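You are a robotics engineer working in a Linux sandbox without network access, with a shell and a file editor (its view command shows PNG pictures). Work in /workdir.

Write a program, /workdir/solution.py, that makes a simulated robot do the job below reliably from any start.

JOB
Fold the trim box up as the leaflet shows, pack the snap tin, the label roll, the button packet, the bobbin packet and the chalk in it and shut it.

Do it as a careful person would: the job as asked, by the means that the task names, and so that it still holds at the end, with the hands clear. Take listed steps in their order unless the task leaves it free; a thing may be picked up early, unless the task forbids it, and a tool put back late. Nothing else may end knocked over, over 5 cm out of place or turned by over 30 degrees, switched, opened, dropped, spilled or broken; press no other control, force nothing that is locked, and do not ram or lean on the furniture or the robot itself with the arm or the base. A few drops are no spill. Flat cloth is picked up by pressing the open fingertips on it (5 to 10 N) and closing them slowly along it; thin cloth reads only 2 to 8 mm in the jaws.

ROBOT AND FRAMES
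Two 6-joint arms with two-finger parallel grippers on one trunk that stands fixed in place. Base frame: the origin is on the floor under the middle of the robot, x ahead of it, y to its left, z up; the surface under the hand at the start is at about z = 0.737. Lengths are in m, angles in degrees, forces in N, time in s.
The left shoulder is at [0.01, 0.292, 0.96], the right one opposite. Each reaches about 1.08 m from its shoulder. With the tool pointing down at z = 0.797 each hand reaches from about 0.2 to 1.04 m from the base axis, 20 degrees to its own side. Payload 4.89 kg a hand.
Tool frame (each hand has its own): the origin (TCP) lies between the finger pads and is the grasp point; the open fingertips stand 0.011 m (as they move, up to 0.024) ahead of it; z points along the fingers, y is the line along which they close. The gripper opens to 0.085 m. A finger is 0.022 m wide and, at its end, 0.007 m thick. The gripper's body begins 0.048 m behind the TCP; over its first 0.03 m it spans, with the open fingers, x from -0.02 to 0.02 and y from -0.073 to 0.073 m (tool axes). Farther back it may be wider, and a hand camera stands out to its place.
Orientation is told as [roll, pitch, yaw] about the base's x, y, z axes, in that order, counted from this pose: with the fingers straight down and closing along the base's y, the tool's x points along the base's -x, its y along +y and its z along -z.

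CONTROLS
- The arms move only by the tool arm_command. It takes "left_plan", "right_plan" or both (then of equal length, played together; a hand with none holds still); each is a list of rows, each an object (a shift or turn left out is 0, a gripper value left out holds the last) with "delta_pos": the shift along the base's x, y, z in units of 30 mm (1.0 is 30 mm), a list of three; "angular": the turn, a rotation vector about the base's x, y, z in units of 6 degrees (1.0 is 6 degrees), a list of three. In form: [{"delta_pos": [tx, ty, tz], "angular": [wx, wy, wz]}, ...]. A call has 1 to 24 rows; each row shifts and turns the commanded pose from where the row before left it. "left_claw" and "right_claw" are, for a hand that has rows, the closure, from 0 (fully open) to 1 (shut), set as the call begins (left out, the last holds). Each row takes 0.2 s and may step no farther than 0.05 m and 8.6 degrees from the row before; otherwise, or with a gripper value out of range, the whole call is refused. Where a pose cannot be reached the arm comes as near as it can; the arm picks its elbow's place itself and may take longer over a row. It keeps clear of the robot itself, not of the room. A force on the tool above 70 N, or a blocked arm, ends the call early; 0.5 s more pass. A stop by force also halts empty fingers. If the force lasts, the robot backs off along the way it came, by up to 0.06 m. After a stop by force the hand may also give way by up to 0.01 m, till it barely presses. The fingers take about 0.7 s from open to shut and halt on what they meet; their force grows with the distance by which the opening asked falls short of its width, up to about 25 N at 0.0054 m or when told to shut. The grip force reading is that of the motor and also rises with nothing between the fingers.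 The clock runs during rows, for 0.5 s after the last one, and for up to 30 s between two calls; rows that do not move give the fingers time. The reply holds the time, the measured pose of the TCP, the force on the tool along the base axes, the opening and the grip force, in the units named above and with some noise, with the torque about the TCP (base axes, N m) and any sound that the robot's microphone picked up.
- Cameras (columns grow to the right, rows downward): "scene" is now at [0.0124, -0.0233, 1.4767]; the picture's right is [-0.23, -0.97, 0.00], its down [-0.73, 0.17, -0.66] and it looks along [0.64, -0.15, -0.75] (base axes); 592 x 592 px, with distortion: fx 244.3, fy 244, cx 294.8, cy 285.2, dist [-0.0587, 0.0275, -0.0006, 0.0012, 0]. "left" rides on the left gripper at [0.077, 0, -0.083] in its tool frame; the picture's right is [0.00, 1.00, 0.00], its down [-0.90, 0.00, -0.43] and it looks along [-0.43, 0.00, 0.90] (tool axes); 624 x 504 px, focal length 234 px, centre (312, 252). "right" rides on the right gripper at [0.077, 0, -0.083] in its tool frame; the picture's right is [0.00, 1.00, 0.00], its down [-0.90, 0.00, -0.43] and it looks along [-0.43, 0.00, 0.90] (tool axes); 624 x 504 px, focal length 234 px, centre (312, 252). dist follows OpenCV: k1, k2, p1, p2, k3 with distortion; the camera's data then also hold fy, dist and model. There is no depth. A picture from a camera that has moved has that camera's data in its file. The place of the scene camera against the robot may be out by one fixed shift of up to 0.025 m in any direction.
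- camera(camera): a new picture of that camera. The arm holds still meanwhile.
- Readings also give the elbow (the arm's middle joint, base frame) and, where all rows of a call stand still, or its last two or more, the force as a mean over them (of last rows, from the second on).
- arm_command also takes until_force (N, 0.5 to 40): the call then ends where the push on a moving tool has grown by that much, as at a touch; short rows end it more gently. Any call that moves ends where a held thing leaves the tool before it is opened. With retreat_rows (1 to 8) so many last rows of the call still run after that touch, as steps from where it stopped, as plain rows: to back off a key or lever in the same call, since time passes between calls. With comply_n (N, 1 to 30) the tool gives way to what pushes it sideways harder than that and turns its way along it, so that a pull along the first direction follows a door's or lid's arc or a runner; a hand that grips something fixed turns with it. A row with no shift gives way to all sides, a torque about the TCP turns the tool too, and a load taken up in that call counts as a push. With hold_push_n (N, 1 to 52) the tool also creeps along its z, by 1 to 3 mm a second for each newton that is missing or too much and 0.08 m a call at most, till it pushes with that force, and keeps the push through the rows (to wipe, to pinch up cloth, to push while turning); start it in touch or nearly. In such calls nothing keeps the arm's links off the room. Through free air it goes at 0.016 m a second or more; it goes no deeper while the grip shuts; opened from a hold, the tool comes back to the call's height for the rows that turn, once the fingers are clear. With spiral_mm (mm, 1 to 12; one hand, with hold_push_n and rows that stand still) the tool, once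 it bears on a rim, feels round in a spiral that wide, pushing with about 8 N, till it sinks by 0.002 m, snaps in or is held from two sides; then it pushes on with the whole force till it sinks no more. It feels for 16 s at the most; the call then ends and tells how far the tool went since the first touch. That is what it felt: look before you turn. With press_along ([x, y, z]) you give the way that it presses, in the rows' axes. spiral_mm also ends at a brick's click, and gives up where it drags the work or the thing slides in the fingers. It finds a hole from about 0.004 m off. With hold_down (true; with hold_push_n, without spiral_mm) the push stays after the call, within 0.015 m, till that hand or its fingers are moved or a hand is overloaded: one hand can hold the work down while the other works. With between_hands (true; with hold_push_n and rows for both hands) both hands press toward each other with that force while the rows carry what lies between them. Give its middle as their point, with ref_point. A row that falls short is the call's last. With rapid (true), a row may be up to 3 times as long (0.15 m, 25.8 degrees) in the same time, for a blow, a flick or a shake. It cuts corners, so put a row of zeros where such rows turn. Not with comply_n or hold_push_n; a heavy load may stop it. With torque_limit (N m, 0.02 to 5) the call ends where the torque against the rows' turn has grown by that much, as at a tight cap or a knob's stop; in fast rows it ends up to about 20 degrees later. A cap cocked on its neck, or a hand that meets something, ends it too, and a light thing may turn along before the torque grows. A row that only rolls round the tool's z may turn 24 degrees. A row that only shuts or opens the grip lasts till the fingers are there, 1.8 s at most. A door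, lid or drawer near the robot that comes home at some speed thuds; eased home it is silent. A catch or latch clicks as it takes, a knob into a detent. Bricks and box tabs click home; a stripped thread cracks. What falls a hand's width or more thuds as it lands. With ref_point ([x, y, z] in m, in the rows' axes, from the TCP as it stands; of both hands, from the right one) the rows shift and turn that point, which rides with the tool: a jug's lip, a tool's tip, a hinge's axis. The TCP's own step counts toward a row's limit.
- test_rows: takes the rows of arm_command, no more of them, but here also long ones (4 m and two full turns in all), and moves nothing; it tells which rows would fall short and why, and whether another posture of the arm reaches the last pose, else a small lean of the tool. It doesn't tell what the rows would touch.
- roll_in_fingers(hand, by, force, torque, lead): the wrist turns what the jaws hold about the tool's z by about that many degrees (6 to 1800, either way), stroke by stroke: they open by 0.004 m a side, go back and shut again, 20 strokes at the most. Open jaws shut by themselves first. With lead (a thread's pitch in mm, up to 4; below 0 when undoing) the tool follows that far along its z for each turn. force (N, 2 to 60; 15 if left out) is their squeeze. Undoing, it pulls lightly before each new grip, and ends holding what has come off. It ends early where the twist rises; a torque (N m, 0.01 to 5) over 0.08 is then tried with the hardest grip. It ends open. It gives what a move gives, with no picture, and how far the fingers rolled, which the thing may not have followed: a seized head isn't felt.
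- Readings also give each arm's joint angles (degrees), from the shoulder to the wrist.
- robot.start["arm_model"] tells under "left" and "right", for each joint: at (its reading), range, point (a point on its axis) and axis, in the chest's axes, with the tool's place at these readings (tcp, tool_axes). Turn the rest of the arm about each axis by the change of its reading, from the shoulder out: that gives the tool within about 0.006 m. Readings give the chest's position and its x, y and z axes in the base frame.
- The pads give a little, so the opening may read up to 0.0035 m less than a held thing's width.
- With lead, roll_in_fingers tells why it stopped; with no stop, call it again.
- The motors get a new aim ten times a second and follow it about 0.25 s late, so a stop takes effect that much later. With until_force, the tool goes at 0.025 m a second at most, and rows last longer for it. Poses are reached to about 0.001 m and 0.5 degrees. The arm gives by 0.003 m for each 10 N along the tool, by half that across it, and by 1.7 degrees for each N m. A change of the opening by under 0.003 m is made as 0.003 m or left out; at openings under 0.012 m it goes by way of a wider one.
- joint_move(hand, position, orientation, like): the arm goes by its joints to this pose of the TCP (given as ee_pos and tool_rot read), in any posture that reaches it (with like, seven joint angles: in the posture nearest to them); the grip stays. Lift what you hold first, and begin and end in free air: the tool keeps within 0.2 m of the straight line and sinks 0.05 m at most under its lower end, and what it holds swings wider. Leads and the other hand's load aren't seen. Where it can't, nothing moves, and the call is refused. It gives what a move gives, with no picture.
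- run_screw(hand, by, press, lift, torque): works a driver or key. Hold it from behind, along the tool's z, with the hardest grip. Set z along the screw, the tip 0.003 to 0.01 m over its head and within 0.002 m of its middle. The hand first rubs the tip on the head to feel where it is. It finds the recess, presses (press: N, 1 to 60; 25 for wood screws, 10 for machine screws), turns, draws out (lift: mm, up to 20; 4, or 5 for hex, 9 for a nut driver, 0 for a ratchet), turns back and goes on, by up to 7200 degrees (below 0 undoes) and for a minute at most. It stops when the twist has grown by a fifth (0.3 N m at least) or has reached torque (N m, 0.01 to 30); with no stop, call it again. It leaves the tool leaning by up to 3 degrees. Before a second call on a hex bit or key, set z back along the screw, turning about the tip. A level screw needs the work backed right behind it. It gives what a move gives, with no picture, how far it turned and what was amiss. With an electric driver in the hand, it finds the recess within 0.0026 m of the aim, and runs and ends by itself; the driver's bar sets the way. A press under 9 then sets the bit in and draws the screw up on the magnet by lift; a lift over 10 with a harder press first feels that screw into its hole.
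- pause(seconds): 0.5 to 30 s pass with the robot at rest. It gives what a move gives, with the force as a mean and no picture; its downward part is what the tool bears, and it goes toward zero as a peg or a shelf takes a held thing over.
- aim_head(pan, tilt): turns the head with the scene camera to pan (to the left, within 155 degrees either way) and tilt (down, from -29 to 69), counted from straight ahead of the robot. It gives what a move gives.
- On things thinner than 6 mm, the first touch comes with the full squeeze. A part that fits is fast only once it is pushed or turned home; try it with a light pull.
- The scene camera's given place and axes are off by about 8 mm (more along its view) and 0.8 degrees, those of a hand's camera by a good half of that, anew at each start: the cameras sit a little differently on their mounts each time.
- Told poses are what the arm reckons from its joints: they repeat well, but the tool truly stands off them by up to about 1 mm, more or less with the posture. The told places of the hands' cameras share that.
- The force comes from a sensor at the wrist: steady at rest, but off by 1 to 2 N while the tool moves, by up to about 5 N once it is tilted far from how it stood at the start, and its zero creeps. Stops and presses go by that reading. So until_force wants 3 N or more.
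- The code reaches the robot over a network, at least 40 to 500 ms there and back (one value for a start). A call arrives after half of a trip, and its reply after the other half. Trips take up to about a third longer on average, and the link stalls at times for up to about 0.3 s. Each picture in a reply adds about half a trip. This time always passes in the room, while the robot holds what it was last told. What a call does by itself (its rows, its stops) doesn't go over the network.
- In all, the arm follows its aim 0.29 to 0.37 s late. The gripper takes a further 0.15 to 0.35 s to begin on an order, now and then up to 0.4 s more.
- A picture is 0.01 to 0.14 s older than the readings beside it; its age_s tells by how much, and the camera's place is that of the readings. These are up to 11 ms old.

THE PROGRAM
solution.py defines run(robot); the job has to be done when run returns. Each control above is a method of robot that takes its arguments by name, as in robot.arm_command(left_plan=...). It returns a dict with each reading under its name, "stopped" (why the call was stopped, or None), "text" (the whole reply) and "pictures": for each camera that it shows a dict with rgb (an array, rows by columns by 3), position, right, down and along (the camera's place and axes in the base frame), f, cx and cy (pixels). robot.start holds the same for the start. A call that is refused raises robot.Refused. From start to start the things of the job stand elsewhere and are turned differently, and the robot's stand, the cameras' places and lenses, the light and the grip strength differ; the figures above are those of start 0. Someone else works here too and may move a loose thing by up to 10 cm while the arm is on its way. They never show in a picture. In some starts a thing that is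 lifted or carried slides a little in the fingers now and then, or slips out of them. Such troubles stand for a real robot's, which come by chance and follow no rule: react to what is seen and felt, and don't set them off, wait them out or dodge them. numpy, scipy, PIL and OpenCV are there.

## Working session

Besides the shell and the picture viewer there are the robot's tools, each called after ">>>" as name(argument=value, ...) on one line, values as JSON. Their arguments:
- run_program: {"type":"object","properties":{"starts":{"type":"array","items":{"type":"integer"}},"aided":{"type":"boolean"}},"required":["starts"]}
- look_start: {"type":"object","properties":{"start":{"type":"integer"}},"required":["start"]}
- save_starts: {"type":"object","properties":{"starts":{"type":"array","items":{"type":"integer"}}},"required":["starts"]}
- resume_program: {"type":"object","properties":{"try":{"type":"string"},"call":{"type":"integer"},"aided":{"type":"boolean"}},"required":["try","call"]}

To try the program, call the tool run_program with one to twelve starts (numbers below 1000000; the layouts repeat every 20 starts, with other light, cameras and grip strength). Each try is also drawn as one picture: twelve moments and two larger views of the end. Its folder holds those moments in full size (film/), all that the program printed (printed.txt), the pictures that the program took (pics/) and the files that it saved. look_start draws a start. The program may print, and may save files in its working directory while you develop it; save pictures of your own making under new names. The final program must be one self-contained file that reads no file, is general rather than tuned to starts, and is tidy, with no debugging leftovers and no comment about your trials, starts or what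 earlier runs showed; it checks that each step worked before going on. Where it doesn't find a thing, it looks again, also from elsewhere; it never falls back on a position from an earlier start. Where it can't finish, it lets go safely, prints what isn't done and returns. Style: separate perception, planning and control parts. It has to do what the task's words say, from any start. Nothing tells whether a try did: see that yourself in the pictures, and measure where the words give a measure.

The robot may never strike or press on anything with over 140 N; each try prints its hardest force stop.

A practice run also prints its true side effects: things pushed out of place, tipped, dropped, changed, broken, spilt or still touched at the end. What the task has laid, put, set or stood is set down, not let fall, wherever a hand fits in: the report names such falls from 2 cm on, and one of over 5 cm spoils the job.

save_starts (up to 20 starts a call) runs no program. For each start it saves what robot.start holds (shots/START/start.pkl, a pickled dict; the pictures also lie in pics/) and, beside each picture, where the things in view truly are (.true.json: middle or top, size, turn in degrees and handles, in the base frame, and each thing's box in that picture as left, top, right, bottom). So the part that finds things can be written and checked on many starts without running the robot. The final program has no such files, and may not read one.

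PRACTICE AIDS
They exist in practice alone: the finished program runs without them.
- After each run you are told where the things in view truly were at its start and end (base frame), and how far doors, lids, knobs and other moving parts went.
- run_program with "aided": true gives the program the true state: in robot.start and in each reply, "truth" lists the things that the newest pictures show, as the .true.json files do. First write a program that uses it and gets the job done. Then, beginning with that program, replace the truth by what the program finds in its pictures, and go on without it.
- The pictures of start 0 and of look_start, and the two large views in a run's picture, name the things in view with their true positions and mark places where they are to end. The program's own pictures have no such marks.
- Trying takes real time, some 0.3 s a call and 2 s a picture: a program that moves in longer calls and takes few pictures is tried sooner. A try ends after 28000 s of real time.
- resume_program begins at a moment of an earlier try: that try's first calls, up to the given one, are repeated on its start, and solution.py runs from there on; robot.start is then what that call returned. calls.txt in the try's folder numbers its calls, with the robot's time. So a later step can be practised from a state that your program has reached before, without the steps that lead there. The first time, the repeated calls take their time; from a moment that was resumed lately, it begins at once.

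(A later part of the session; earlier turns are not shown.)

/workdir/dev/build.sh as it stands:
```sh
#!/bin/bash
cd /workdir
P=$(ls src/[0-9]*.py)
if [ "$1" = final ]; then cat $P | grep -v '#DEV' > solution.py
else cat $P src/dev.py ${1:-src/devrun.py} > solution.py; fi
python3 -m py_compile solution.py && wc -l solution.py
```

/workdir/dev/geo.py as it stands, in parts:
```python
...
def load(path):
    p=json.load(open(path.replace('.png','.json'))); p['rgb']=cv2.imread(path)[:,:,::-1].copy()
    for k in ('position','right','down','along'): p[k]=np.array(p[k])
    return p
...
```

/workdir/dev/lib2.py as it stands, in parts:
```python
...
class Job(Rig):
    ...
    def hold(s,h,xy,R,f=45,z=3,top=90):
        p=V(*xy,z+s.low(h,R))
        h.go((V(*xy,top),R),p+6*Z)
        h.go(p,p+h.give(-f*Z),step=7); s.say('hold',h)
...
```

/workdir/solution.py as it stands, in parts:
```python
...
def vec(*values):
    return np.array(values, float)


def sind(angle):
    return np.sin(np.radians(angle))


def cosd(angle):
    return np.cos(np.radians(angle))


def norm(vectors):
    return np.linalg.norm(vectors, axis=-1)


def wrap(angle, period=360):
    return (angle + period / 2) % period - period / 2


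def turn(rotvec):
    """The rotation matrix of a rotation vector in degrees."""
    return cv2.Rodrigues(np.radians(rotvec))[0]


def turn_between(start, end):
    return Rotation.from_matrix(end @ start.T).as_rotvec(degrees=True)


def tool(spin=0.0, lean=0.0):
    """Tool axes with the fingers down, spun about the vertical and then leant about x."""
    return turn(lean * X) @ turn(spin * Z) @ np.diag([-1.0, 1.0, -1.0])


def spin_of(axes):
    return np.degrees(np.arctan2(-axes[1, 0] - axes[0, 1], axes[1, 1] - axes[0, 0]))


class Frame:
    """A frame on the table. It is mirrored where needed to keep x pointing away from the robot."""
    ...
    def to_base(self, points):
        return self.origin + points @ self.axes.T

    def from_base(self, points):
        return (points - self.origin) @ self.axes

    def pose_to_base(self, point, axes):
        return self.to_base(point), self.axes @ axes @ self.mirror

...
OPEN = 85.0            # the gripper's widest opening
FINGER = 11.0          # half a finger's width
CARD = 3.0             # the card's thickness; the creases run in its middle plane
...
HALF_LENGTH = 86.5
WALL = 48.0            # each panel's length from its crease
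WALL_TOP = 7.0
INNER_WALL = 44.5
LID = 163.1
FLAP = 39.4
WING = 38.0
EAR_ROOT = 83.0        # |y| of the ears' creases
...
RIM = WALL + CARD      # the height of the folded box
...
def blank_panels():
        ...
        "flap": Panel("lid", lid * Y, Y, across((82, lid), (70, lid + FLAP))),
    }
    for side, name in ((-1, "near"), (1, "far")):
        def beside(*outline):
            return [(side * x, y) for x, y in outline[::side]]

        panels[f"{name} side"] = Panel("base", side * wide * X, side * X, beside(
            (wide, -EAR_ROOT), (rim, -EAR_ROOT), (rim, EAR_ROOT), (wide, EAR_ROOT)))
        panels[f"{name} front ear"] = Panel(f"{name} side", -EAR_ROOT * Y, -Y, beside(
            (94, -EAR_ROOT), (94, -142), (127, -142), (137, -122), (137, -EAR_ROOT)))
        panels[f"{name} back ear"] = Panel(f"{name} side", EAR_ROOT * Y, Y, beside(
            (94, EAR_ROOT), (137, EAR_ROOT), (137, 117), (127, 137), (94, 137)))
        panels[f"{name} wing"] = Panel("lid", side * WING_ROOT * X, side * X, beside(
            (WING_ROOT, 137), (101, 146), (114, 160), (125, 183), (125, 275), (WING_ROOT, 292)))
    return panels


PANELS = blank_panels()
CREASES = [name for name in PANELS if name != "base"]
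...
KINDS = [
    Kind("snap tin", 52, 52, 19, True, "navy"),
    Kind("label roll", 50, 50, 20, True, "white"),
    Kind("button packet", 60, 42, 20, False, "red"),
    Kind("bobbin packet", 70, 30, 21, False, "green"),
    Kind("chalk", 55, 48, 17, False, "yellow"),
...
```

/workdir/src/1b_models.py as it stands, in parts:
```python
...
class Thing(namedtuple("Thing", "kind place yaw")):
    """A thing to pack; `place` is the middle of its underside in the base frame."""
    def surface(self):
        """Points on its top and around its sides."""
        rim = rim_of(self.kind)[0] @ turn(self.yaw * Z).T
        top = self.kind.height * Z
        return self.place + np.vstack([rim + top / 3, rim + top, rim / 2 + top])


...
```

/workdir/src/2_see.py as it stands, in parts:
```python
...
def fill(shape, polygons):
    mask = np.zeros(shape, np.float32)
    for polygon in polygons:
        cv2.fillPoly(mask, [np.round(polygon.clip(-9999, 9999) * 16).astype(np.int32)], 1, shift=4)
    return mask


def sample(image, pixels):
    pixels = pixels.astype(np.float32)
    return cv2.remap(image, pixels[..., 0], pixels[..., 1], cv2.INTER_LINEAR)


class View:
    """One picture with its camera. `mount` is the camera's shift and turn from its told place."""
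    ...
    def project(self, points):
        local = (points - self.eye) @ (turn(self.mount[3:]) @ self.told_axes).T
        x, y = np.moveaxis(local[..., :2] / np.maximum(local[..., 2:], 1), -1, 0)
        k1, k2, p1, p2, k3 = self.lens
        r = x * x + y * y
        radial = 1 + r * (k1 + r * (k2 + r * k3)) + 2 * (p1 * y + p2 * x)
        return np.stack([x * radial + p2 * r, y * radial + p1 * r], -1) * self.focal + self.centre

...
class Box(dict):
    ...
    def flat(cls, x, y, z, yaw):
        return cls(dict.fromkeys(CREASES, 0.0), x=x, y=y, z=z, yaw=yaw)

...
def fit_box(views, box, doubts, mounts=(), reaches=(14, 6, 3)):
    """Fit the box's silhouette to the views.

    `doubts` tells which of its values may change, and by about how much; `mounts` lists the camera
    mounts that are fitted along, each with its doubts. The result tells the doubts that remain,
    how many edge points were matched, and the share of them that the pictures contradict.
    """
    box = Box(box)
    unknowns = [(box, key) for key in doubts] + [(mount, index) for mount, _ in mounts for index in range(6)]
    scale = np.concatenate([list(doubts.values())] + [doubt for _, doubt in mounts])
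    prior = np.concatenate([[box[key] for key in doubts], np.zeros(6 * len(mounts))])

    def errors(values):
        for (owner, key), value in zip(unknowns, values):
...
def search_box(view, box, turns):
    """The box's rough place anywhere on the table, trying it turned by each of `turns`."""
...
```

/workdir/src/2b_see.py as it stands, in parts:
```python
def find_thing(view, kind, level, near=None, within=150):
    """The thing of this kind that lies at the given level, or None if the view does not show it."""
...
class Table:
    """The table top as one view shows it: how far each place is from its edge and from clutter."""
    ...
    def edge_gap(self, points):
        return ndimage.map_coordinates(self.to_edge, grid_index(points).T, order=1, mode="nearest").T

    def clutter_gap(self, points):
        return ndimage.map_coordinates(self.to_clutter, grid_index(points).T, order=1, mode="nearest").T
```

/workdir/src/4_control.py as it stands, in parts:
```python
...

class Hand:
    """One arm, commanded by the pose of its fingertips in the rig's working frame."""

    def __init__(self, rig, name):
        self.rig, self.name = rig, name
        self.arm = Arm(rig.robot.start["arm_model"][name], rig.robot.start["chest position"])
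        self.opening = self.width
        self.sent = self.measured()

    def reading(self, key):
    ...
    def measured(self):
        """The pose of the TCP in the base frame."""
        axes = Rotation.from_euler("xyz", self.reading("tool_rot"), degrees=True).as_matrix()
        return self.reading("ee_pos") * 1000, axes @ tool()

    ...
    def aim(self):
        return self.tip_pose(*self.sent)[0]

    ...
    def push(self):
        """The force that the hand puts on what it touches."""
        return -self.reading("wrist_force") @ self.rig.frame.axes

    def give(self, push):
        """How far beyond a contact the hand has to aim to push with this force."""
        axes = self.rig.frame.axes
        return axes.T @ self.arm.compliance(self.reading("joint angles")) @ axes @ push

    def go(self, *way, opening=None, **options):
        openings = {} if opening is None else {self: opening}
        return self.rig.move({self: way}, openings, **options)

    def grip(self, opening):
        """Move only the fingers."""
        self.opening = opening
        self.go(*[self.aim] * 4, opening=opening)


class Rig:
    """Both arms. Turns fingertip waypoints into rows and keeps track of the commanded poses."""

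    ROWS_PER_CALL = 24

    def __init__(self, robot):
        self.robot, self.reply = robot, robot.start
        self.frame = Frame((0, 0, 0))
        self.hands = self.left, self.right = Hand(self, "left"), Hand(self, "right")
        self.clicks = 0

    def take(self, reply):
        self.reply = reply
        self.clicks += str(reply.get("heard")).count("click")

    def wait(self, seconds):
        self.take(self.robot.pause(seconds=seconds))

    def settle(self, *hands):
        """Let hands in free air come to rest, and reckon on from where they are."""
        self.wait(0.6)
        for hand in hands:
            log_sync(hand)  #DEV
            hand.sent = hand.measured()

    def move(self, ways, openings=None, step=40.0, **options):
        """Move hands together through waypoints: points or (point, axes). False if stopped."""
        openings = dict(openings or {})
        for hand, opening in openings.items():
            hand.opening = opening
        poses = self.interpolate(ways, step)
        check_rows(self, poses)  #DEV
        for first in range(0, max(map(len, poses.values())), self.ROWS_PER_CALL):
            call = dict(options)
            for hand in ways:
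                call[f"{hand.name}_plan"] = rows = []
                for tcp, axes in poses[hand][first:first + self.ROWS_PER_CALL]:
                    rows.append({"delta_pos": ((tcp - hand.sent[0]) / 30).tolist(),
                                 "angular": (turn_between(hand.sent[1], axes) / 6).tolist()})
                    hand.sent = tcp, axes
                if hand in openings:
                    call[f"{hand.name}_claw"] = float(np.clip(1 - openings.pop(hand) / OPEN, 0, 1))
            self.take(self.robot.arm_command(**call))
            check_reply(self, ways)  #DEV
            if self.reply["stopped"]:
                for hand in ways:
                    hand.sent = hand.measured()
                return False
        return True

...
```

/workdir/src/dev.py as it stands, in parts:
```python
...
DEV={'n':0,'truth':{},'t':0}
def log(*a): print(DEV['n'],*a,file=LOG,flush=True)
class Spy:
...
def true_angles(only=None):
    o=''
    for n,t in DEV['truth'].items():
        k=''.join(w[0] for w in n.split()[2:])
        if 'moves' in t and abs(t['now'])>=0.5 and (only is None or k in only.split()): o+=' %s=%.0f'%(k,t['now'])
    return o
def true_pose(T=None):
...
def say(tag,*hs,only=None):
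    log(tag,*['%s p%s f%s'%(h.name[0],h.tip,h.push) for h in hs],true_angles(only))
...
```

```bash
cd /workdir && cat > src/2c_see.py <<'E'
def search_angle(views, box, name, angles):
    """The crease angle at which the drawn box covers the most card and the least table."""
    def agreement(angle):
        faces = list(Box(box, **{name: angle}).faces())
        covered = sum((fill(view.rgb.shape[:2], map(view.project, faces))
                       * (view.masks["card"] - view.masks["table"])).sum() for view in views)
        return covered - abs(angle - box[name])

    return float(max([box[name], *angles], key=agreement))


def ear_angle(view, box, name):
    """An ear's angle from the dark and light flutes along its top edge, and how clear these are."""
    outline = vec(*PANELS[name].outline)
    x = outline[np.argmax(abs(outline[:, 0])), 0]
    edge = PANELS[name].crease + np.arange(8, 40)[:, None] * PANELS[name].outward + vec(x, 0, CARD / 2)
    panels = np.full(len(edge), list(PANELS).index(name))
    angles = np.arange(-45, 135.0)
    pixels = np.array([view.project(Box(box, **{name: angle}).place(panels, edge)) for angle in angles])
    light = np.log(view.rgb.mean(-1) + 8)
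    flutes = np.max([np.median(abs(np.diff(sample(light, pixels + (u, v)))), axis=1)
                     for u in (-1, 0, 1) for v in (-1, 0, 1)], axis=0)
    return angles[np.argmax(flutes)], flutes.max() / np.median(flutes)


E
cat > src/3_plan.py <<'E'
# ======================================================================================= planning

FROM_FRONT, FROM_LID = 90, -90     # spins that put the hand's camera on that side of the box
GRIP_HEIGHT = 5.0                  # of the fingertips above a thing's underside
BLANK_MIDDLE, BLANK_HALF = vec(0, 74), vec(139.5, 263)

# Each thing's x, y and spin in the box; packed in this order, the fingers have room at every place.
SLOTS = dict(zip(KINDS, [(-5, 50, 71), (-55, 22, 8), (-36, -39, 90), (45, 7, 0), (32, -42, 90)]))

# The poses of the job that are hardest to reach for the hand at the front and the hand at the lid.
FAR_POSES = (
    [(vec(104, -30, 0), tool(FROM_FRONT)), (vec(127, -120, 13), tool(0, 30)), (vec(45, 50, 120), tool())],
    [(vec(127, 245, 20), tool(FROM_LID)), (vec(127, 120, 13), tool(0, -30)), (vec(45, -45, 120), tool()),
     (vec(0, 150, 215), tool(0, 37))],
)


class Grasp(namedtuple("Grasp", "hand tip axes width")):
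    """A fingertip pose in the base frame at which a hand holds a thing across the given width."""

    def hover(self):
        return self.tip - 105 * self.axes[:, 2], self.axes

    def slack(self):
        return min(self.hand.arm.slack(self.tip + lift * Z, self.axes) for lift in (0, 105))


def rectangle_gap(points, middle, half):
    beyond = abs(points[..., :2] - middle) - half
    return norm(np.maximum(beyond, 0)) + np.minimum(beyond.max(-1), 0)


def blank_gap(box, points):
    """How far points lie outside the rectangle round the flat blank."""
    return rectangle_gap(box.frame.from_base(points), BLANK_MIDDLE, BLANK_HALF)


def gripper_gap(points, tip, axes, opening):
    """The least distance from the points to the gripper; negative where one lies inside it."""
    x, y, z = ((points - tip) @ axes).T
    half = opening / 2
    ahead = np.interp(-z, (45, 55, 85, 100, 145, 165), (FINGER, 20, 39, 98, 98, 45))
    behind = np.interp(-z, (45, 55, 85, 95, 155, 165), (FINGER, 20, 39, 58, 58, 45))
    aside = np.interp(-z, (0, 6, 45, 80, 105, 125), (half + 7, half + 12, half + 30, 76, 76, 45))
    return np.max([x - ahead, -x - behind, abs(y) - aside, z], axis=0).min(initial=99)


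def load_gap(points, tip, axes, kind):
    """The least distance from the points to a thing held by its width."""
    local = (points - tip) @ axes
    half = vec(kind.length, kind.width) / 2
    beside = norm(local[:, :2]) - half[0] if kind.round else rectangle_gap(local, 0, half)
    return np.maximum(beside, tip[2] - GRIP_HEIGHT - points[:, 2]).min(initial=99)


def box_points(box):
    """Points on the raised parts of the box."""
    panels, points, _ = OUTLINE
    lid = vec(*[(x, HALF_LENGTH + WALL + y, 0) for x in range(-75, 76, 25) for y in range(10, 160, 15)])
    points = np.vstack([points, lid]) + CARD / 2 * Z
    points = box.place(np.r_[panels, np.full(len(lid), list(PANELS).index("lid"))], points)
    return points[points[:, 2] > box["z"] + 12]


def work_room(box, arms, table):
    """The arms' spare reach, and the blank's distance from the table's edge and from clutter."""
    frame = box.frame
    reach = min(arm.slack(*frame.pose_to_base(*pose)) for arm, poses in zip(arms, FAR_POSES) for pose in poses)
    outline = frame.to_base(vec(*[(x, y, 0) for x in (-140, 140) for y in range(-140, 300, 60)]))
    return vec(reach, table.edge_gap(outline).min(), table.clutter_gap(outline).min())


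def workable(box, arms, table):
    return (work_room(box, arms, table) > (18, 12, 52)).all() and abs(wrap(box["yaw"], 180)) < 14


def free_of_work(points, box, goal):
    """By how much things lying at the points stay clear of the box's way and of the folding."""
    gap = blank_gap(goal, points) - 68
    for part in np.linspace(0, 0.8, 5):
        between = Box(box, **{key: box[key] + part * (goal[key] - box[key]) for key in ("x", "y", "yaw")})
        gap = np.minimum(gap, blank_gap(between, points) - 42)
    return gap


def choose_work_pose(box, things, arms, table):
    """Where the box should lie for folding: within reach, with room, and with little to shift."""
    square = box["yaw"] - wrap(box["yaw"], 180)
    places = vec(*[thing.place for thing in things]).reshape(-1, 3)

    def cost(goal):
        lack = np.maximum((60, 55, 95) - work_room(goal, arms, table), 0)
        return ((lack ** 2).sum() / 12 + 12 * (free_of_work(places, box, goal) < 0).sum()
                + 2 * abs(goal["yaw"] - square) + 0.1 * norm(goal.frame.origin - box.frame.origin))

    return min((Box(box, x=x, y=y, yaw=square + yaw) for x in range(560, 790, 12)
                for y in range(-100, 101, 25) for yaw in (-8, -4, 0, 4, 8)), key=cost)


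def grasps_of(thing, hands, leans):
    """All reachable grasps of a thing, leaning about the closing line by each of `leans`."""
    kind = thing.kind
    for spin in range(-120, 121, 15) if kind.round else wrap(thing.yaw + np.arange(0, 360, 90)):
        width = kind.width if abs(wrap(spin - thing.yaw, 180)) < 45 else kind.length
        for hand in hands:
            for lean in leans:
                grasp = Grasp(hand, thing.place + (GRIP_HEIGHT + 5 * abs(sind(lean))) * Z,
                              tool(spin) @ turn(lean * Y), width)
                if abs(spin) < 126 and grasp.slack() > 8:
                    yield grasp


def choose_grasp(grasps, obstacles):
    """The grasp with enough room and the least lean and stretch, and the room that it has."""
    def rated(grasp):
        gap = gripper_gap(obstacles, grasp.tip, grasp.axes, min(grasp.width + 20, OPEN))
        lean = np.degrees(np.arccos(min(-grasp.axes[2, 2], 1)))
        return (4 * min(gap, 15) + min(grasp.slack(), 200) / 10 - lean - grasp.width / 3
                - abs(spin_of(grasp.axes)) / 20), grasp, gap

    return max(map(rated, grasps), key=lambda option: option[0], default=(0, None, -np.inf))[1:]


def choose_spot(grasp, others, box, goal, table):
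    """The grasp shifted to the nearest roomy place on the table that is out of the way."""
    spots = np.insert(GRID[::3, ::3].reshape(-1, 2), 2, grasp.tip[2], axis=1)
    room = np.min([free_of_work(spots, box, goal) - 15, table.edge_gap(spots) - 100,
                   table.clutter_gap(spots) - 110, 850 - norm((spots - grasp.hand.arm.points[0])[:, :2]),
                   *[norm(spots - other.place) - 110 for other in others]], axis=0)
    return grasp._replace(tip=spots[np.argmin(norm(spots - grasp.tip) - 12 * np.minimum(room, 0))])


def choose_slot(kind, grasp, box, packed):
    """The grasp shifted to the thing's place in the box, or to other room there if that is taken."""
    frame, (x, y, spin) = box.frame, SLOTS[kind]
    obstacles = np.vstack([box_points(box), *[thing.surface() for thing in packed]])

    def rated(place, angle):
        tip, axes = frame.pose_to_base(place, tool(angle))
        slot = grasp._replace(tip=tip, axes=axes)
        if abs(spin_of(axes)) > 125 or slot.slack() < 5:
            return -np.inf, slot
        gap = min(gripper_gap(obstacles, tip, axes, kind.width) + 1, load_gap(obstacles, tip, axes, kind), 5)
        return (gap - min(norm(place[:2] - (x, y)) / 3 + abs(wrap(angle - spin, 180)) / 10, 4)
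                - abs(spin_of(axes) - spin_of(grasp.axes)) / 500), slot

    def best(places, z, angles):
        return max((rated(vec(*place, z), angle) for place in places for angle in angles),
                   key=lambda option: option[0])

    floor = CARD + GRIP_HEIGHT
    anywhere = [(u, v) for u in range(-60, 61, 8) for v in range(-54, 59, 8)]
    nearby = [(x + u, y + v) for u in range(-4, 5, 2) for v in range(-4, 5, 2)]
    for option in ((nearby, floor, (spin, spin + 180)), (anywhere, floor, range(-90, 91, 45)),
                   (anywhere, floor + 24, (-90, 0, 90))):
        rating, slot = best(*option)
        if rating > -4:
            return slot
    return None


def choose_route(start, goal, obstacles, frame, table, load=None):
    """Waypoints from one fingertip pose to above another, as low as is safe and over the table."""
    (x0, y0, _), (x1, y1, _) = frame.from_base(start[0]), frame.from_base(goal[0])
    detours = [[], [(min(x0, x1, 100), y0), (min(x0, x1, 100), y1)]]
    if load:
        detours += [[(x0, y), (lane, y), (lane, y1)] for lane in (-160, 205) for y in (y0, max(y0, 360))]
    routes = []
    for lift in (38, 70, 130, 200, 270) if load else (90, 170, 270):
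        level = frame.origin[2] + lift
        first, last = ((vec(*tip[:2], max(tip[2], level)), axes) for tip, axes in (start, goal))
        for detour in detours:
            middle = [(frame.to_base(vec(*via, lift)), start[1]) for via in detour]
            if len(detour) == 3:
                middle[1:] = [frame.pose_to_base(vec(*via, lift), tool()) for via in detour[1:]]
            way = unwound([first, *middle, last])
            length = norm(np.diff([tip for tip, _ in way], axis=0)).sum()
            routes.append((lift + length / 10 + (200 if min(table.edge_gap(vec(
                *[tip for tip, _ in way]))) < 5 and load else 0), way))

    def gap(way):
        opening = load.width if load else OPEN
        return min(min(gripper_gap(obstacles, *pose, opening), load_gap(obstacles, *pose, load) if load else 99)
                   for pose in poses_along(way))

    ways = [way for _, way in sorted(routes, key=lambda route: route[0])]
    return next((way for way in ways if gap(way) > 7), None) or max(ways, key=gap)


def unwound(way):
    """The way with halts added so that the wrist spins through its middle, not past its stop."""
    result = way[:1]
    for (tip, axes), (next_tip, next_axes) in zip(way, way[1:]):
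        if abs(spin_of(axes) - spin_of(next_axes)) > 150:
            result.append(((tip + next_tip) / 2, tool((spin_of(axes) + spin_of(next_axes)) / 2)))
        result.append((next_tip, next_axes))
    return result


def poses_along(way):
    for (tip, axes), (next_tip, next_axes) in zip(way, way[1:]):
        rotvec = turn_between(axes, next_axes)
        for part in np.linspace(0, 1, 2 + int(max(norm(next_tip - tip) / 25, norm(rotvec) / 15))):
            yield tip + part * (next_tip - tip), turn(part * rotvec) @ axes


E
python3 - <<'E'
f='/workdir/src/4_control.py'; s=open(f).read()
s=s.replace('''class Hand:
''','''class Interrupted(Exception):
    """Something did not go as expected; the step can be tried again after a new look."""


class Unfinished(Exception):
    """The job cannot be carried on."""


class Hand:
''',1)
s=s.replace('''        self.go(*[self.aim] * 4, opening=opening)
''','''        self.go(*[self.aim] * 4, opening=opening)

    def rise(self, z):
        """Ease off whatever the hand presses on and go straight up to at least this height."""
        for _ in range(4):
            try:
                tip = self.tip
                if tip[2] < z - 10 or norm(self.push) > 6:
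                    self.go(tip + 3 * Z, vec(*tip[:2], max(z, tip[2] + 20)), step=30)
                return
            except Interrupted:
                continue
''')
s=s.replace('''        """Move hands together through waypoints: points or (point, axes). False if stopped."""''','''        """Move hands together through waypoints: points or (point, axes). False at a touch."""''')
s=s.replace('''                for hand in ways:
                    hand.sent = hand.measured()
                return False
''','''                for hand in self.hands:
                    if hand in ways or norm(hand.push) < 8:
                        hand.sent = hand.measured()
                if "as was asked" in self.reply["stopped"]:
                    return False
                raise Interrupted(self.reply["stopped"])
''')
open(f,'w').write(s)
E
cat > src/5_skills.py <<'E'
# ========================================================================================= skills

class Crease(namedtuple("Crease", "point inward length")):
    """A crease lying on the table, the way that its panel folds, and the panel's length."""

    @classmethod
    def of(cls, name, along, length):
        panel = PANELS[name]
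        return cls(panel.crease + along * abs(np.cross(panel.outward, Z)), -panel.outward, length)

    def at(self, out, z):
        return self.point - out * self.inward + z * Z

    def face(self, angle, radius):
        """A point on the panel's outer face."""
        return self.at(radius * cosd(angle) + CARD / 2 * sind(angle),
                       radius * sind(angle) + CARD / 2 * (1 - cosd(angle)))

    def radial(self, angle):
        return cosd(angle) * self.inward - sind(angle) * Z

    def onward(self, angle):
        return sind(angle) * self.inward + cosd(angle) * Z


def pad_offset(axes, inward):
    """From the middle between the open fingertips to the pad of the outer one."""
    return -OPEN / 2 * axes[:, 1] * np.sign(axes[:, 1] @ inward)


def hold_down(hand, point, axes, force):
    """Press the shut fingers on a point of the card."""
    tip = point + FINGER * abs(axes[2, 0]) * Z
    hand.go(*unwound([(hand.aim, hand.axes), (vec(*tip[:2], 90), axes)])[1:], tip + 25 * Z, opening=0)
    hand.go(tip, tip + hand.give(-force * Z), step=7)
    say('hold', hand, only='')  #DEV
    if hand.push[2] > -force / 3 or abs(hand.tip[2] - tip[2]) > 8:
        raise Interrupted("the card is not under the holding hand")


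def prise_up(hand, crease, spin, top, grip=14.0, moment=260.0):
    """Lift a panel that lies flat by pushing a pad against its cut edge and following the arc."""
    length = crease.length
    axes = turn(3.5 * np.cross(crease.inward, Z)) @ tool(spin)
    pad = pad_offset(axes, crease.inward)

    def at(out, z):
        return crease.at(out, z) - pad

    def on_edge(angle, radial, onward=None):
        onward = min(angle / 18, 1) * moment / length if onward is None else onward
        return (at(edge - length * (1 - cosd(angle)), floor + length * sind(angle))
                + hand.give(radial * crease.radial(angle) + onward * crease.onward(angle)))

    hand.go((at(length + 5, 75), axes), at(length + 5, 30), at(length + 5, 18), at(length + 5, 6), opening=OPEN)
    zero = hand.push
    hand.go(at(length + 5, 0), at(length + 5, 0) + hand.give(-5 * Z), step=6)
    floor = (hand.tip + pad)[2]
    if floor > 2.2:
        raise Interrupted("the finger is not on the table")
    edge = length
    for _ in range(4):
        hand.go(at(edge + 4, floor), on_edge(0, 0, -2), on_edge(0, grip, -2), on_edge(0, grip, -2), step=5)
        edge = (crease.point - hand.tip - pad) @ crease.inward
        log('  edge %.1f floor %.1f' % (edge - length, floor), hand.push - zero)  #DEV
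        if (hand.push - zero) @ crease.inward < 2.5:
            break
        radial, angle = grip, 0.0
        for height in (0, 1.5, 4, *np.linspace(8, length * sind(top), 5)):
            if norm(hand.push - zero) < 2.5:
                break
            radial += np.clip(0.8 * (grip - (hand.push - zero) @ crease.radial(angle)), -3, 5)
            before, angle = angle, np.degrees(np.arcsin(height / length))
            hand.go(*[on_edge(part, radial, None if height else -2) for part in ((before + angle) / 2, angle)])
        held = norm(hand.push - zero) > 0.7 * moment / length
        if not held: log('  POPPED at %.0f' % angle)  #DEV
        hand.go(at(edge + 4, max((hand.tip + pad)[2] - 5, floor + 2)), at(edge + 4, floor + 2))
        if held:
            return
    raise Interrupted("the card's edge slips off the pad")


def fold_over(hand, crease, top, moment=220.0, dwell=0, lean=0):
    """Push a prised panel up with the pad of the open gripper and bend it on to `top`."""
    length, radius = crease.length, crease.length - 9
    pad = pad_offset(hand.axes, crease.inward)
    hand.go(*[crease.at(length * cosd(angle), max(length * sind(angle) - 7, 0)) - pad
              + hand.give(radial * crease.radial(angle) + onward / length * crease.onward(angle))
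              for angle, radial, onward in ((10, 0, 0), (11, 5.6, 160), (20, 5.6, 260), (30, 4.2, 260),
                                            (40, 1.4, 260), (50, 0, 260))])
    if lean:
        axes = turn(lean * np.cross(crease.inward, Z)) @ hand.axes
        touch, pad = hand.aim + pad, pad_offset(axes, crease.inward)
        hand.go((touch - pad, axes))

    def on_face(angle, load=0.0):
        return crease.face(angle, radius) - pad + hand.give(load / radius * crease.onward(angle))

    hand.go(crease.at(0.3 * length, radius) - pad, *[on_face(angle, 220) for angle in range(90, top, 15)],
            on_face(top, moment), step=12)
    say('over', hand, only='')  #DEV
    if dwell:
        hand.rig.wait(dwell)
    hand.go(*map(on_face, range(top - 20, 89, -20)), on_face(90) - 3 * crease.inward,
            crease.at(length / 2, radius) - pad, crease.at(length / 2, 75) - pad, step=20)


def press_crease(hand, crease, spin, top):
    """Bend a standing panel far over with the shut fingers, and give the crease time to set."""
    radius = crease.length - 9

    def on_face(angle, force=0.0):
        return (crease.face(angle, radius) - np.interp(angle, (90, 130), (13, 7)) * crease.inward
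                + hand.give(force * crease.onward(angle)))

    hand.go((crease.at(crease.length, 75), tool(spin)), crease.at(crease.length, radius - 2), opening=0, step=15)
    hand.go(on_face(90), on_face(110), on_face(130, 4), on_face(145, 6), on_face(top, 8), step=10)
    say('crease', hand, only='')  #DEV
    hand.rig.wait(10)
    hand.go(on_face(130), on_face(100), on_face(80), on_face(80) + 45 * Z, step=15)


def sweep_ear(hand, side, end, top):
    """Swing an ear inward about its upright crease with the shut fingers."""
    def behind(angle, z=13.0, radius=38.0):
        off = CARD / 2 + FINGER * abs(cosd(angle)) + 6 * abs(sind(angle))
        return vec(side * (93 - radius * sind(angle) + off * cosd(angle)),
                   end * (EAR_ROOT + radius * cosd(angle) + off * sind(angle)), z)

    hand.go((behind(-38, 75), tool(0, -30 * end)), behind(-38, 45), behind(-38, 28), behind(-38), opening=0)
    hand.go(*map(behind, np.linspace(-20, top, 10)), *[behind(top)] * 3)
    say('ear', hand, only='')  #DEV
    hand.go(*map(behind, np.linspace(top, 55, 5)[1:]), behind(55, 75))


def roll_wall(hand):
    """Raise the prised inner wall and the front wall, and bend the inner wall down over the ears."""
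    def behind(wall, inner, radius, lap, force):
        y = HALF_LENGTH + WALL * cosd(wall) + radius * cosd(inner) + CARD / 2 * sind(inner) + FINGER
        z = WALL * sind(wall) + radius * sind(inner) + CARD / 2 * (1 - cosd(inner)) - lap
        return vec(0, -y, max(z, 1.2)) + hand.give(vec(0, *force))

    hand.go(hand.aim + 40 * Z, vec(0, -205, 60), (vec(0, -205, 35), tool(FROM_FRONT)), opening=0)
    hand.go(vec(0, -205, 2), step=12)
    hand.go(behind(1, 10, 51.5, 7, (4, 0)), behind(4, 22, 51.5, 7, (6, 0)), behind(6, 35, 51.5, 7, (8, -1)),
            behind(6, 50, 51, 7, (8, -3)), step=6)
    say('A1', hand, only='')  #DEV
    hand.go(behind(6, 70, 50, 7, (6, -3)), behind(4, 90, 43, 0, (6, -3)),
            *[behind(wall, inner, 42, 0, (3 * sind(inner), 3 * cosd(inner)))
              for wall, inner in ((35, 105), (60, 125), (75, 145), (80, 160), (82, 170), (82, 180))], step=8)
    say('B', hand, only='')  #DEV
    y = hand.aim[1]
    for ahead, z in ((2, 46), (4, 42), (5, 36), (4, 28)):
        hand.go(vec(0, y + ahead, z), step=5)
        say('down', hand, only='')  #DEV
        if hand.push[2] < -42:
            raise Interrupted("the inner wall does not bend down")


def push_wall_home(hand, holder):
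    """Push the inner wall's foot against the ears, with the holding hand pushing back."""
    def before(angle, z, force, lift=2.0):
        return (vec(0, -80.5 + 38 * sind(angle) + CARD / 2 * cosd(angle) + FINGER, z)
                + hand.give(vec(0, -force, lift)))

    hand.go(vec(0, -52, 24), (vec(0, -49, 12), tool(FROM_FRONT, -7)), before(24, 12, 4, 0), step=5)
    rest = holder.aim
    for angle, z, force in ((23, 12.5, 12), (21, 13.5, 20), (17, 15, 22), (12, 16, 22), (6, 17, 20),
                            (2, 17, 18), (0, 16, 18), (0, 13, 25)):
        hand.rig.move({hand: [before(angle, z, force)], holder: [rest + holder.give(0.7 * force * Y)]}, step=3)
    say('in', hand, holder, only='')  #DEV
    hand.rig.move({hand: [vec(0, -50, 14)], holder: [rest]}, step=8)
    hand.go((vec(0, -50, 70), tool(FROM_FRONT)))


def press_on(hand, point, forces):
    """Press straight down on a point with each of the forces in turn."""
    hand.go(point + 20 * Z)
    hand.go(point, step=7)
    for force in forces:
        hand.go(point + hand.give(-force * Z), step=3)
        say('press', hand, only='')  #DEV
    hand.rise(point[2] + 30)


def upward(angle):
    """The direction of a panel of the lid's chain that has swung up by this angle."""
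    return vec(0, cosd(angle), sind(angle))


def on_lid(back, lid, radius):
    return vec(0, HALF_LENGTH, CARD / 2) + WALL * upward(back) + radius * upward(back + lid)


def on_flap(back, lid, flap, radius):
    return on_lid(back, lid, LID) + radius * upward(back + lid + flap)


def behind_lid(hand, back, lid, radius, lean, force=0.0):
    """The pose in which a corner of the shut fingers pushes on the lid's outer face."""
    outward = upward(back + lid - 90)
    tip = on_lid(back, lid, radius) + CARD / 2 * outward + FINGER * upward(-lean)
    return tip - hand.give(force * outward), tool(FROM_LID, -lean)


def lift_lid(hand, box):
    """Pinch the flap and lift the lid by it, so that the back wall's crease sets part way."""
    def pinch(back, lid, flap, radius=18.0):
        return on_flap(back, lid, flap, radius), tool(0, back + lid + flap - 90)

    start = box["back"], box["lid"], box["flap"] + 8
    hand.go(pinch(*start, 65), opening=34)
    hand.go(pinch(*start), step=15)
    hand.grip(0)
    say('pinch w%.1f' % hand.width, hand, only='')  #DEV
    hand.go(*[pinch(back, min(back, 10), 58) for back in (10, 20, 30, 42, 54, 64) if back > start[0]], step=12)
    say('lifted w%.1f' % hand.width, hand, only='')  #DEV
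    hand.rig.wait(4)
    hand.go(pinch(54, 7, 56), pinch(42, 3, 56), pinch(30, 0, 56), step=15)
    hand.grip(30)
    hand.go(pinch(30, 0, 56, 75))


def reach_under_lid(hand, slope):
    """Bring the shut fingers from behind to the outer face of the lid, which rests at this slope."""
    tip, axes = behind_lid(hand, max(slope - 9, 17), 0, 125, 50)
    behind = vec(0, on_lid(slope, 0, LID)[1] + 45, tip[2])
    hand.go((vec(0, behind[1] + 10, hand.aim[2]), tool(FROM_LID, -20)), (behind + 40 * Z, axes), behind, opening=0)
    hand.go((tip, axes), step=20)


def shut_lid(front, rear, slope):
    """Swing the lid over, tuck its flap in behind the front wall and press it down."""
    def on_tuck(gape, flap, radius):
        face = on_flap(90, 90 - gape, flap, radius) + CARD / 2 * upward(90 - gape + flap)
        return face - FINGER * upward(20), tool(FROM_FRONT, 20)

    def at_hinge(lid, lean, force):
        return behind_lid(rear, 90.5, lid, 32, lean, force)

    reach_under_lid(rear, slope)
    rear.go(behind_lid(rear, 60, 0, 125, 45), behind_lid(rear, 78, 2, 125, 40), behind_lid(rear, 80, 2, 32, 40),
            step=15)
    for lid, lean in ((10, 35), (34, 22), (55, 12)):
        rear.go(at_hinge(lid, lean, 8), step=5)
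        say('push', front, rear, only='')  #DEV
    front.go(front.aim + 16 * Z, front.aim + 18 * Z, front.aim + vec(0, -70, 25), step=20)
    rear.go(at_hinge(66, 10, 6), step=4)
    say('push', rear, only='')  #DEV
    front.go(vec(0, -145, 130), (vec(0, -100, 135), tool(FROM_FRONT, 20)), on_tuck(26, 45, 30), step=15)
    front.go(on_tuck(24, 65, 28), on_tuck(24, 85, 24), on_tuck(24, 108, 20), step=3)
    say('tuck', front, rear, only='')  #DEV
    for gape in (19, 14, 10):
        front.rig.move({front: [on_tuck(gape, 106, 20)], rear: [at_hinge(90 - gape, 10, 12)]}, step=4)
        say('down', front, rear, only='')  #DEV
    front.go(front.aim - 25 * Y, step=6)
    rear.go(at_hinge(90, 10, 15), step=3)
    say('shut', rear, only='')  #DEV
    front.go(vec(0, -115, 90), (vec(0, -60, 90), tool(FROM_FRONT)), vec(0, -60, 68), step=20)
    front.go(vec(0, -60, RIM - 4), step=4)
    say('shut', front, rear, only='')  #DEV
    front.rig.wait(10)


E
cat > src/6_job.py <<'E'
# ======================================================================================== the job

BASE = Frame((0, 0, 0))
POSE_DOUBT = {"x": 10, "y": 10, "yaw": 3}
HAND_MOUNT_DOUBT = (6, 6, 6, 0.6, 0.6, 0.6)
SCENE_MOUNT_DOUBT = (18, 18, 18, 0.9, 0.9, 0.9)
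SIDES = {-1: "near", 1: "far"}


class Workplace:
    """What the robot knows of the table, the box and the things, and the ways of looking again."""

    def __init__(self, rig):
        self.rig = rig
        self.mounts = {name: np.zeros(6) for name in ("scene", "left", "right")}
        self.box = Box.flat(700, 0, 740, 0)
        self.things, self.table = {}, None

    @property
    def hands(self):
        """The hand at the box's front and the hand at its lid."""
        return self.rig.hands[::-self.box.frame.side]

    def view(self, camera):
        return View(self.rig.robot.camera(camera=camera)["pictures"][camera], self.mounts[camera])

    def believe(self, box):
        self.box, self.rig.frame = box, box.frame
        log_box(box)  #DEV

    def inside(self, thing):
        return rectangle_gap(self.box.frame.from_base(thing.place), 0, (76, 68)) < 0 and self.box["inner"] > 45

    def obstacles(self, without=None):
        surfaces = [thing.surface() for kind, thing in self.things.items() if kind != without]
        return np.vstack([self.table.clutter, box_points(self.box), *surfaces])

    def park(self, *hands):
        """Take hands up and out of the scene camera's view of the table."""
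        self.rig.frame = BASE
        ways = {}
        for hand in hands:
            spot = vec(420, 450 * np.sign(hand.arm.points[0, 1]), self.box["z"] + 330)
            if norm(hand.aim - spot) > 30:
                clear = box_points(self.box)[:, 2].max(initial=self.box["z"] + 50) + 40
                ways[hand] = [vec(*hand.aim[:2], max(hand.aim[2], clear)), (spot, tool())]
        if ways:
            self.rig.move(ways)
            self.rig.settle(*ways)

    def hover(self, *poses):
        """Bring both hands to (x, y, z, spin) over the box and take their pictures."""
        self.rig.frame = self.box.frame
        self.rig.move({hand: unwound([(vec(*hand.aim[:2], max(hand.aim[2], pose[2] - 50)), hand.axes),
                                      (vec(*pose[:3]), tool(pose[3]))])
                       for hand, pose in zip(self.hands, poses)}, dict.fromkeys(self.hands, 0))
        self.rig.settle(*self.hands)
        return [self.view(hand.name) for hand in self.hands]

    def survey(self):
        """Find the blank, feel the table's height, calibrate the cameras and find the things."""
        self.rig.take(self.rig.robot.aim_head(pan=0, tilt=48))
        self.park(*self.hands)
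        for _ in range(3):
            self.mounts["scene"][:] = 0
            before = search_box(self.view("scene"), self.box, range(-180, 180, 5))
            self.believe(before)
            calibrated = self.calibrate_hands()
            self.park(*self.hands)
            scene = self.view("scene")
            after = search_box(scene, before, [0])
            if calibrated and norm(after.frame.origin - before.frame.origin) < 12:
                break
        else:
            raise Unfinished("the flat box was not found")
        scene.mount[:3] = scene.told_axes @ (self.box.frame.origin - after.frame.origin)
        fit_box([scene], self.box, {}, [(scene.mount, SCENE_MOUNT_DOUBT)], reaches=(5, 3, 3))
        self.find_things(KINDS, scene)
        self.table = Table(scene, self.box, self.things.values())

    def calibrate_hands(self):
        """Fit the hand cameras' mounts to views of the flat blank from several sides."""
        mounts = [(self.mounts[hand.name], HAND_MOUNT_DOUBT) for hand in self.hands]
        loose = {"x": 30, "y": 30, "yaw": 5}
        views = self.hover((-60, -120, 200, FROM_FRONT), (-60, 140, 170, FROM_FRONT))
        fit = fit_box(views, search_box(views[0], self.box, range(-30, 31, 3)), loose, reaches=(25, 12, 8))
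        if fit.matched < 30:
            return False
        self.believe(fit.box)
        views += self.hover((-100, -60, 170, 0), (-100, 230, 170, 0))
        views += self.hover((-30, 20, 130, FROM_LID), (-40, 270, 200, FROM_LID))
        views += self.hover((0, -110, 80, FROM_FRONT), (0, 260, 80, FROM_LID))
        touches = []
        for hand in self.hands:
            start = hand.aim
            hand.go(vec(*start[:2], 28))
            if not hand.go(vec(*start[:2], -22), step=4, until_force=4):
                touches.append(hand.tip[2] - CARD + 0.4)
            hand.go(start)
        if len(touches) < 2 or np.ptp(touches) > 2.5:
            return False
        fit = fit_box(views, Box(self.box, z=self.box["z"] + np.mean(touches)), loose, mounts, (25, 12, 5, 3))
        log('calibrated', touches, fit.matched, fit.clash)  #DEV
        self.believe(fit.box)
        return fit.matched > 500

    def find_things(self, kinds, scene=None):
        """Find things on the table, in the scene picture and else with the hands' cameras."""
        if scene is None:
            self.park(*self.hands)
            scene = self.view("scene")
        missing = self.note_things(scene, kinds)
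        for hand in self.hands:
            for x, y in ((600, 420), (820, 420), (620, 100)):
                if missing:
                    self.rig.frame = BASE
                    hand.go((vec(x, y * np.sign(hand.arm.points[0, 1]), self.box["z"] + 310), tool()))
                    self.rig.settle(hand)
                    missing = self.note_things(self.view(hand.name), missing)
            self.park(hand)
        if missing:
            raise Unfinished(f"the {missing[0].name} was not found")

    def note_things(self, view, kinds, tracking=False):
        """Note where the view shows these things; returns those that it does not show."""
        found = {kind: find_thing(view, kind, self.box["z"], self.things[kind].place if tracking else None)
                 for kind in kinds}
        self.things.update({kind: thing for kind, thing in found.items() if thing})
        log_things(found, tracking)  #DEV
        return [kind for kind in kinds if not found[kind]]

    def inspect(self, changed=(), **expected):
        """Look at the whole box with both hands: where it lies and how the changed creases stand."""
        self.rig.frame = self.box.frame
        self.box.update(expected)
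        for hand in self.hands:
            hand.rise(80)
        raised = self.box["back"] > 15 or "back" in changed
        poses = (0, -75, 130, FROM_FRONT), (0, 290, 270, FROM_LID) if raised else (0, 215, 130, FROM_LID)
        for _ in range(3):
            views = self.hover(*poses)
            fit = self.refit(views, changed)
            if fit.matched > 40 and fit.clash < 0.25:
                self.believe(fit.box)
                return views
            self.park(*self.hands)
            scene = self.view("scene")
            rough = search_box(scene, self.box, range(-45, 46, 3))
            self.believe(fit_box([scene], rough, POSE_DOUBT, reaches=(4, 3)).box)
        raise Unfinished("the box was lost from view")

    def refit(self, views, changed=()):
        doubts = dict(POSE_DOUBT, **{name: 4 for name in CREASES if abs(self.box[name]) > 5})
        box = fit_box(views, self.box, doubts, reaches=(14, 6)).box if changed else self.box
        for name in changed:
            box[name] = search_angle(views, box, name, range(0, 111, 10))
        fit = fit_box(views, box, dict(doubts, **dict.fromkeys(changed, 10)))
        log('  fit', fit.matched, '%.2f' % fit.clash)  #DEV
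        return fit

    def glance(self, hand, *way):
        """Correct the box's place from one hand's picture; False if that does not show it there."""
        if way:
            hand.go(*way)
        self.rig.settle(hand)
        view = self.view(hand.name)
        fit = self.refit([view])
        if fit.matched < 20 or fit.clash > 0.3:
            raise Interrupted("the box is not where it was")
        self.believe(fit.box)
        return view


class Carrier:
    """Moves things: out of the way of the folding, and into the box."""

    def __init__(self, place):
        self.place, self.rig = place, place.rig

    def travel(self, hand, goal, load=None, opening=None):
        place, self.rig.frame = self.place, BASE
        way = choose_route((hand.aim, hand.axes), goal, place.obstacles(load), place.box.frame, place.table, load)
        if load: log('  route', *[place.box.frame.from_base(tip).round() for tip, _ in way])  #DEV
        hand.go(*way, opening=opening, step=25 if load else 40)

    def look_at(self, kind, grasp):
        """Hover over a thing and see it from close by. Returns the grasp corrected to it."""
        place, hand, before = self.place, grasp.hand, self.place.things[kind]
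        place.park(*[other for other in self.rig.hands if other is not hand])
        self.travel(hand, grasp.hover(), opening=min(grasp.width + 20, OPEN))
        if norm(hand.aim - grasp.hover()[0]) > 5:
            hand.go(grasp.hover())
        self.rig.settle(hand)
        if place.note_things(place.view(hand.name), [kind], tracking=True):
            raise Interrupted(f"the {kind.name} is not where it was")
        thing = place.things[kind]
        shift, spin = thing.place - before.place, wrap(thing.yaw - before.yaw, 180)
        grasp = grasp._replace(tip=grasp.tip + shift, axes=turn(spin * Z) @ grasp.axes)
        return grasp if norm(shift) < 15 and abs(spin) < 20 and grasp.slack() > 0 else None

    def carry(self, kind, grasp, target):
        """Pick a thing up with one grasp and set it down with the other."""
        hand, along = grasp.hand, grasp.axes[:, 2]
        hand.go((grasp.tip - 60 * along, grasp.axes), grasp.tip - 28 * along, step=25)
        if not hand.go(grasp.tip, step=5, until_force=10) and norm(hand.tip - grasp.tip) > 5:
            raise Interrupted(f"the fingers met something beside the {kind.name}")
        hand.grip(grasp.width - 7)
        say('gripped w%.1f' % hand.width, hand, only='')  #DEV
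        if abs(hand.width - grasp.width + 1) > 4:
            raise Interrupted(f"the {kind.name} is not in the fingers")
        self.travel(hand, (target.tip, target.axes), load=kind)
        if hand.width < grasp.width - 5.5:
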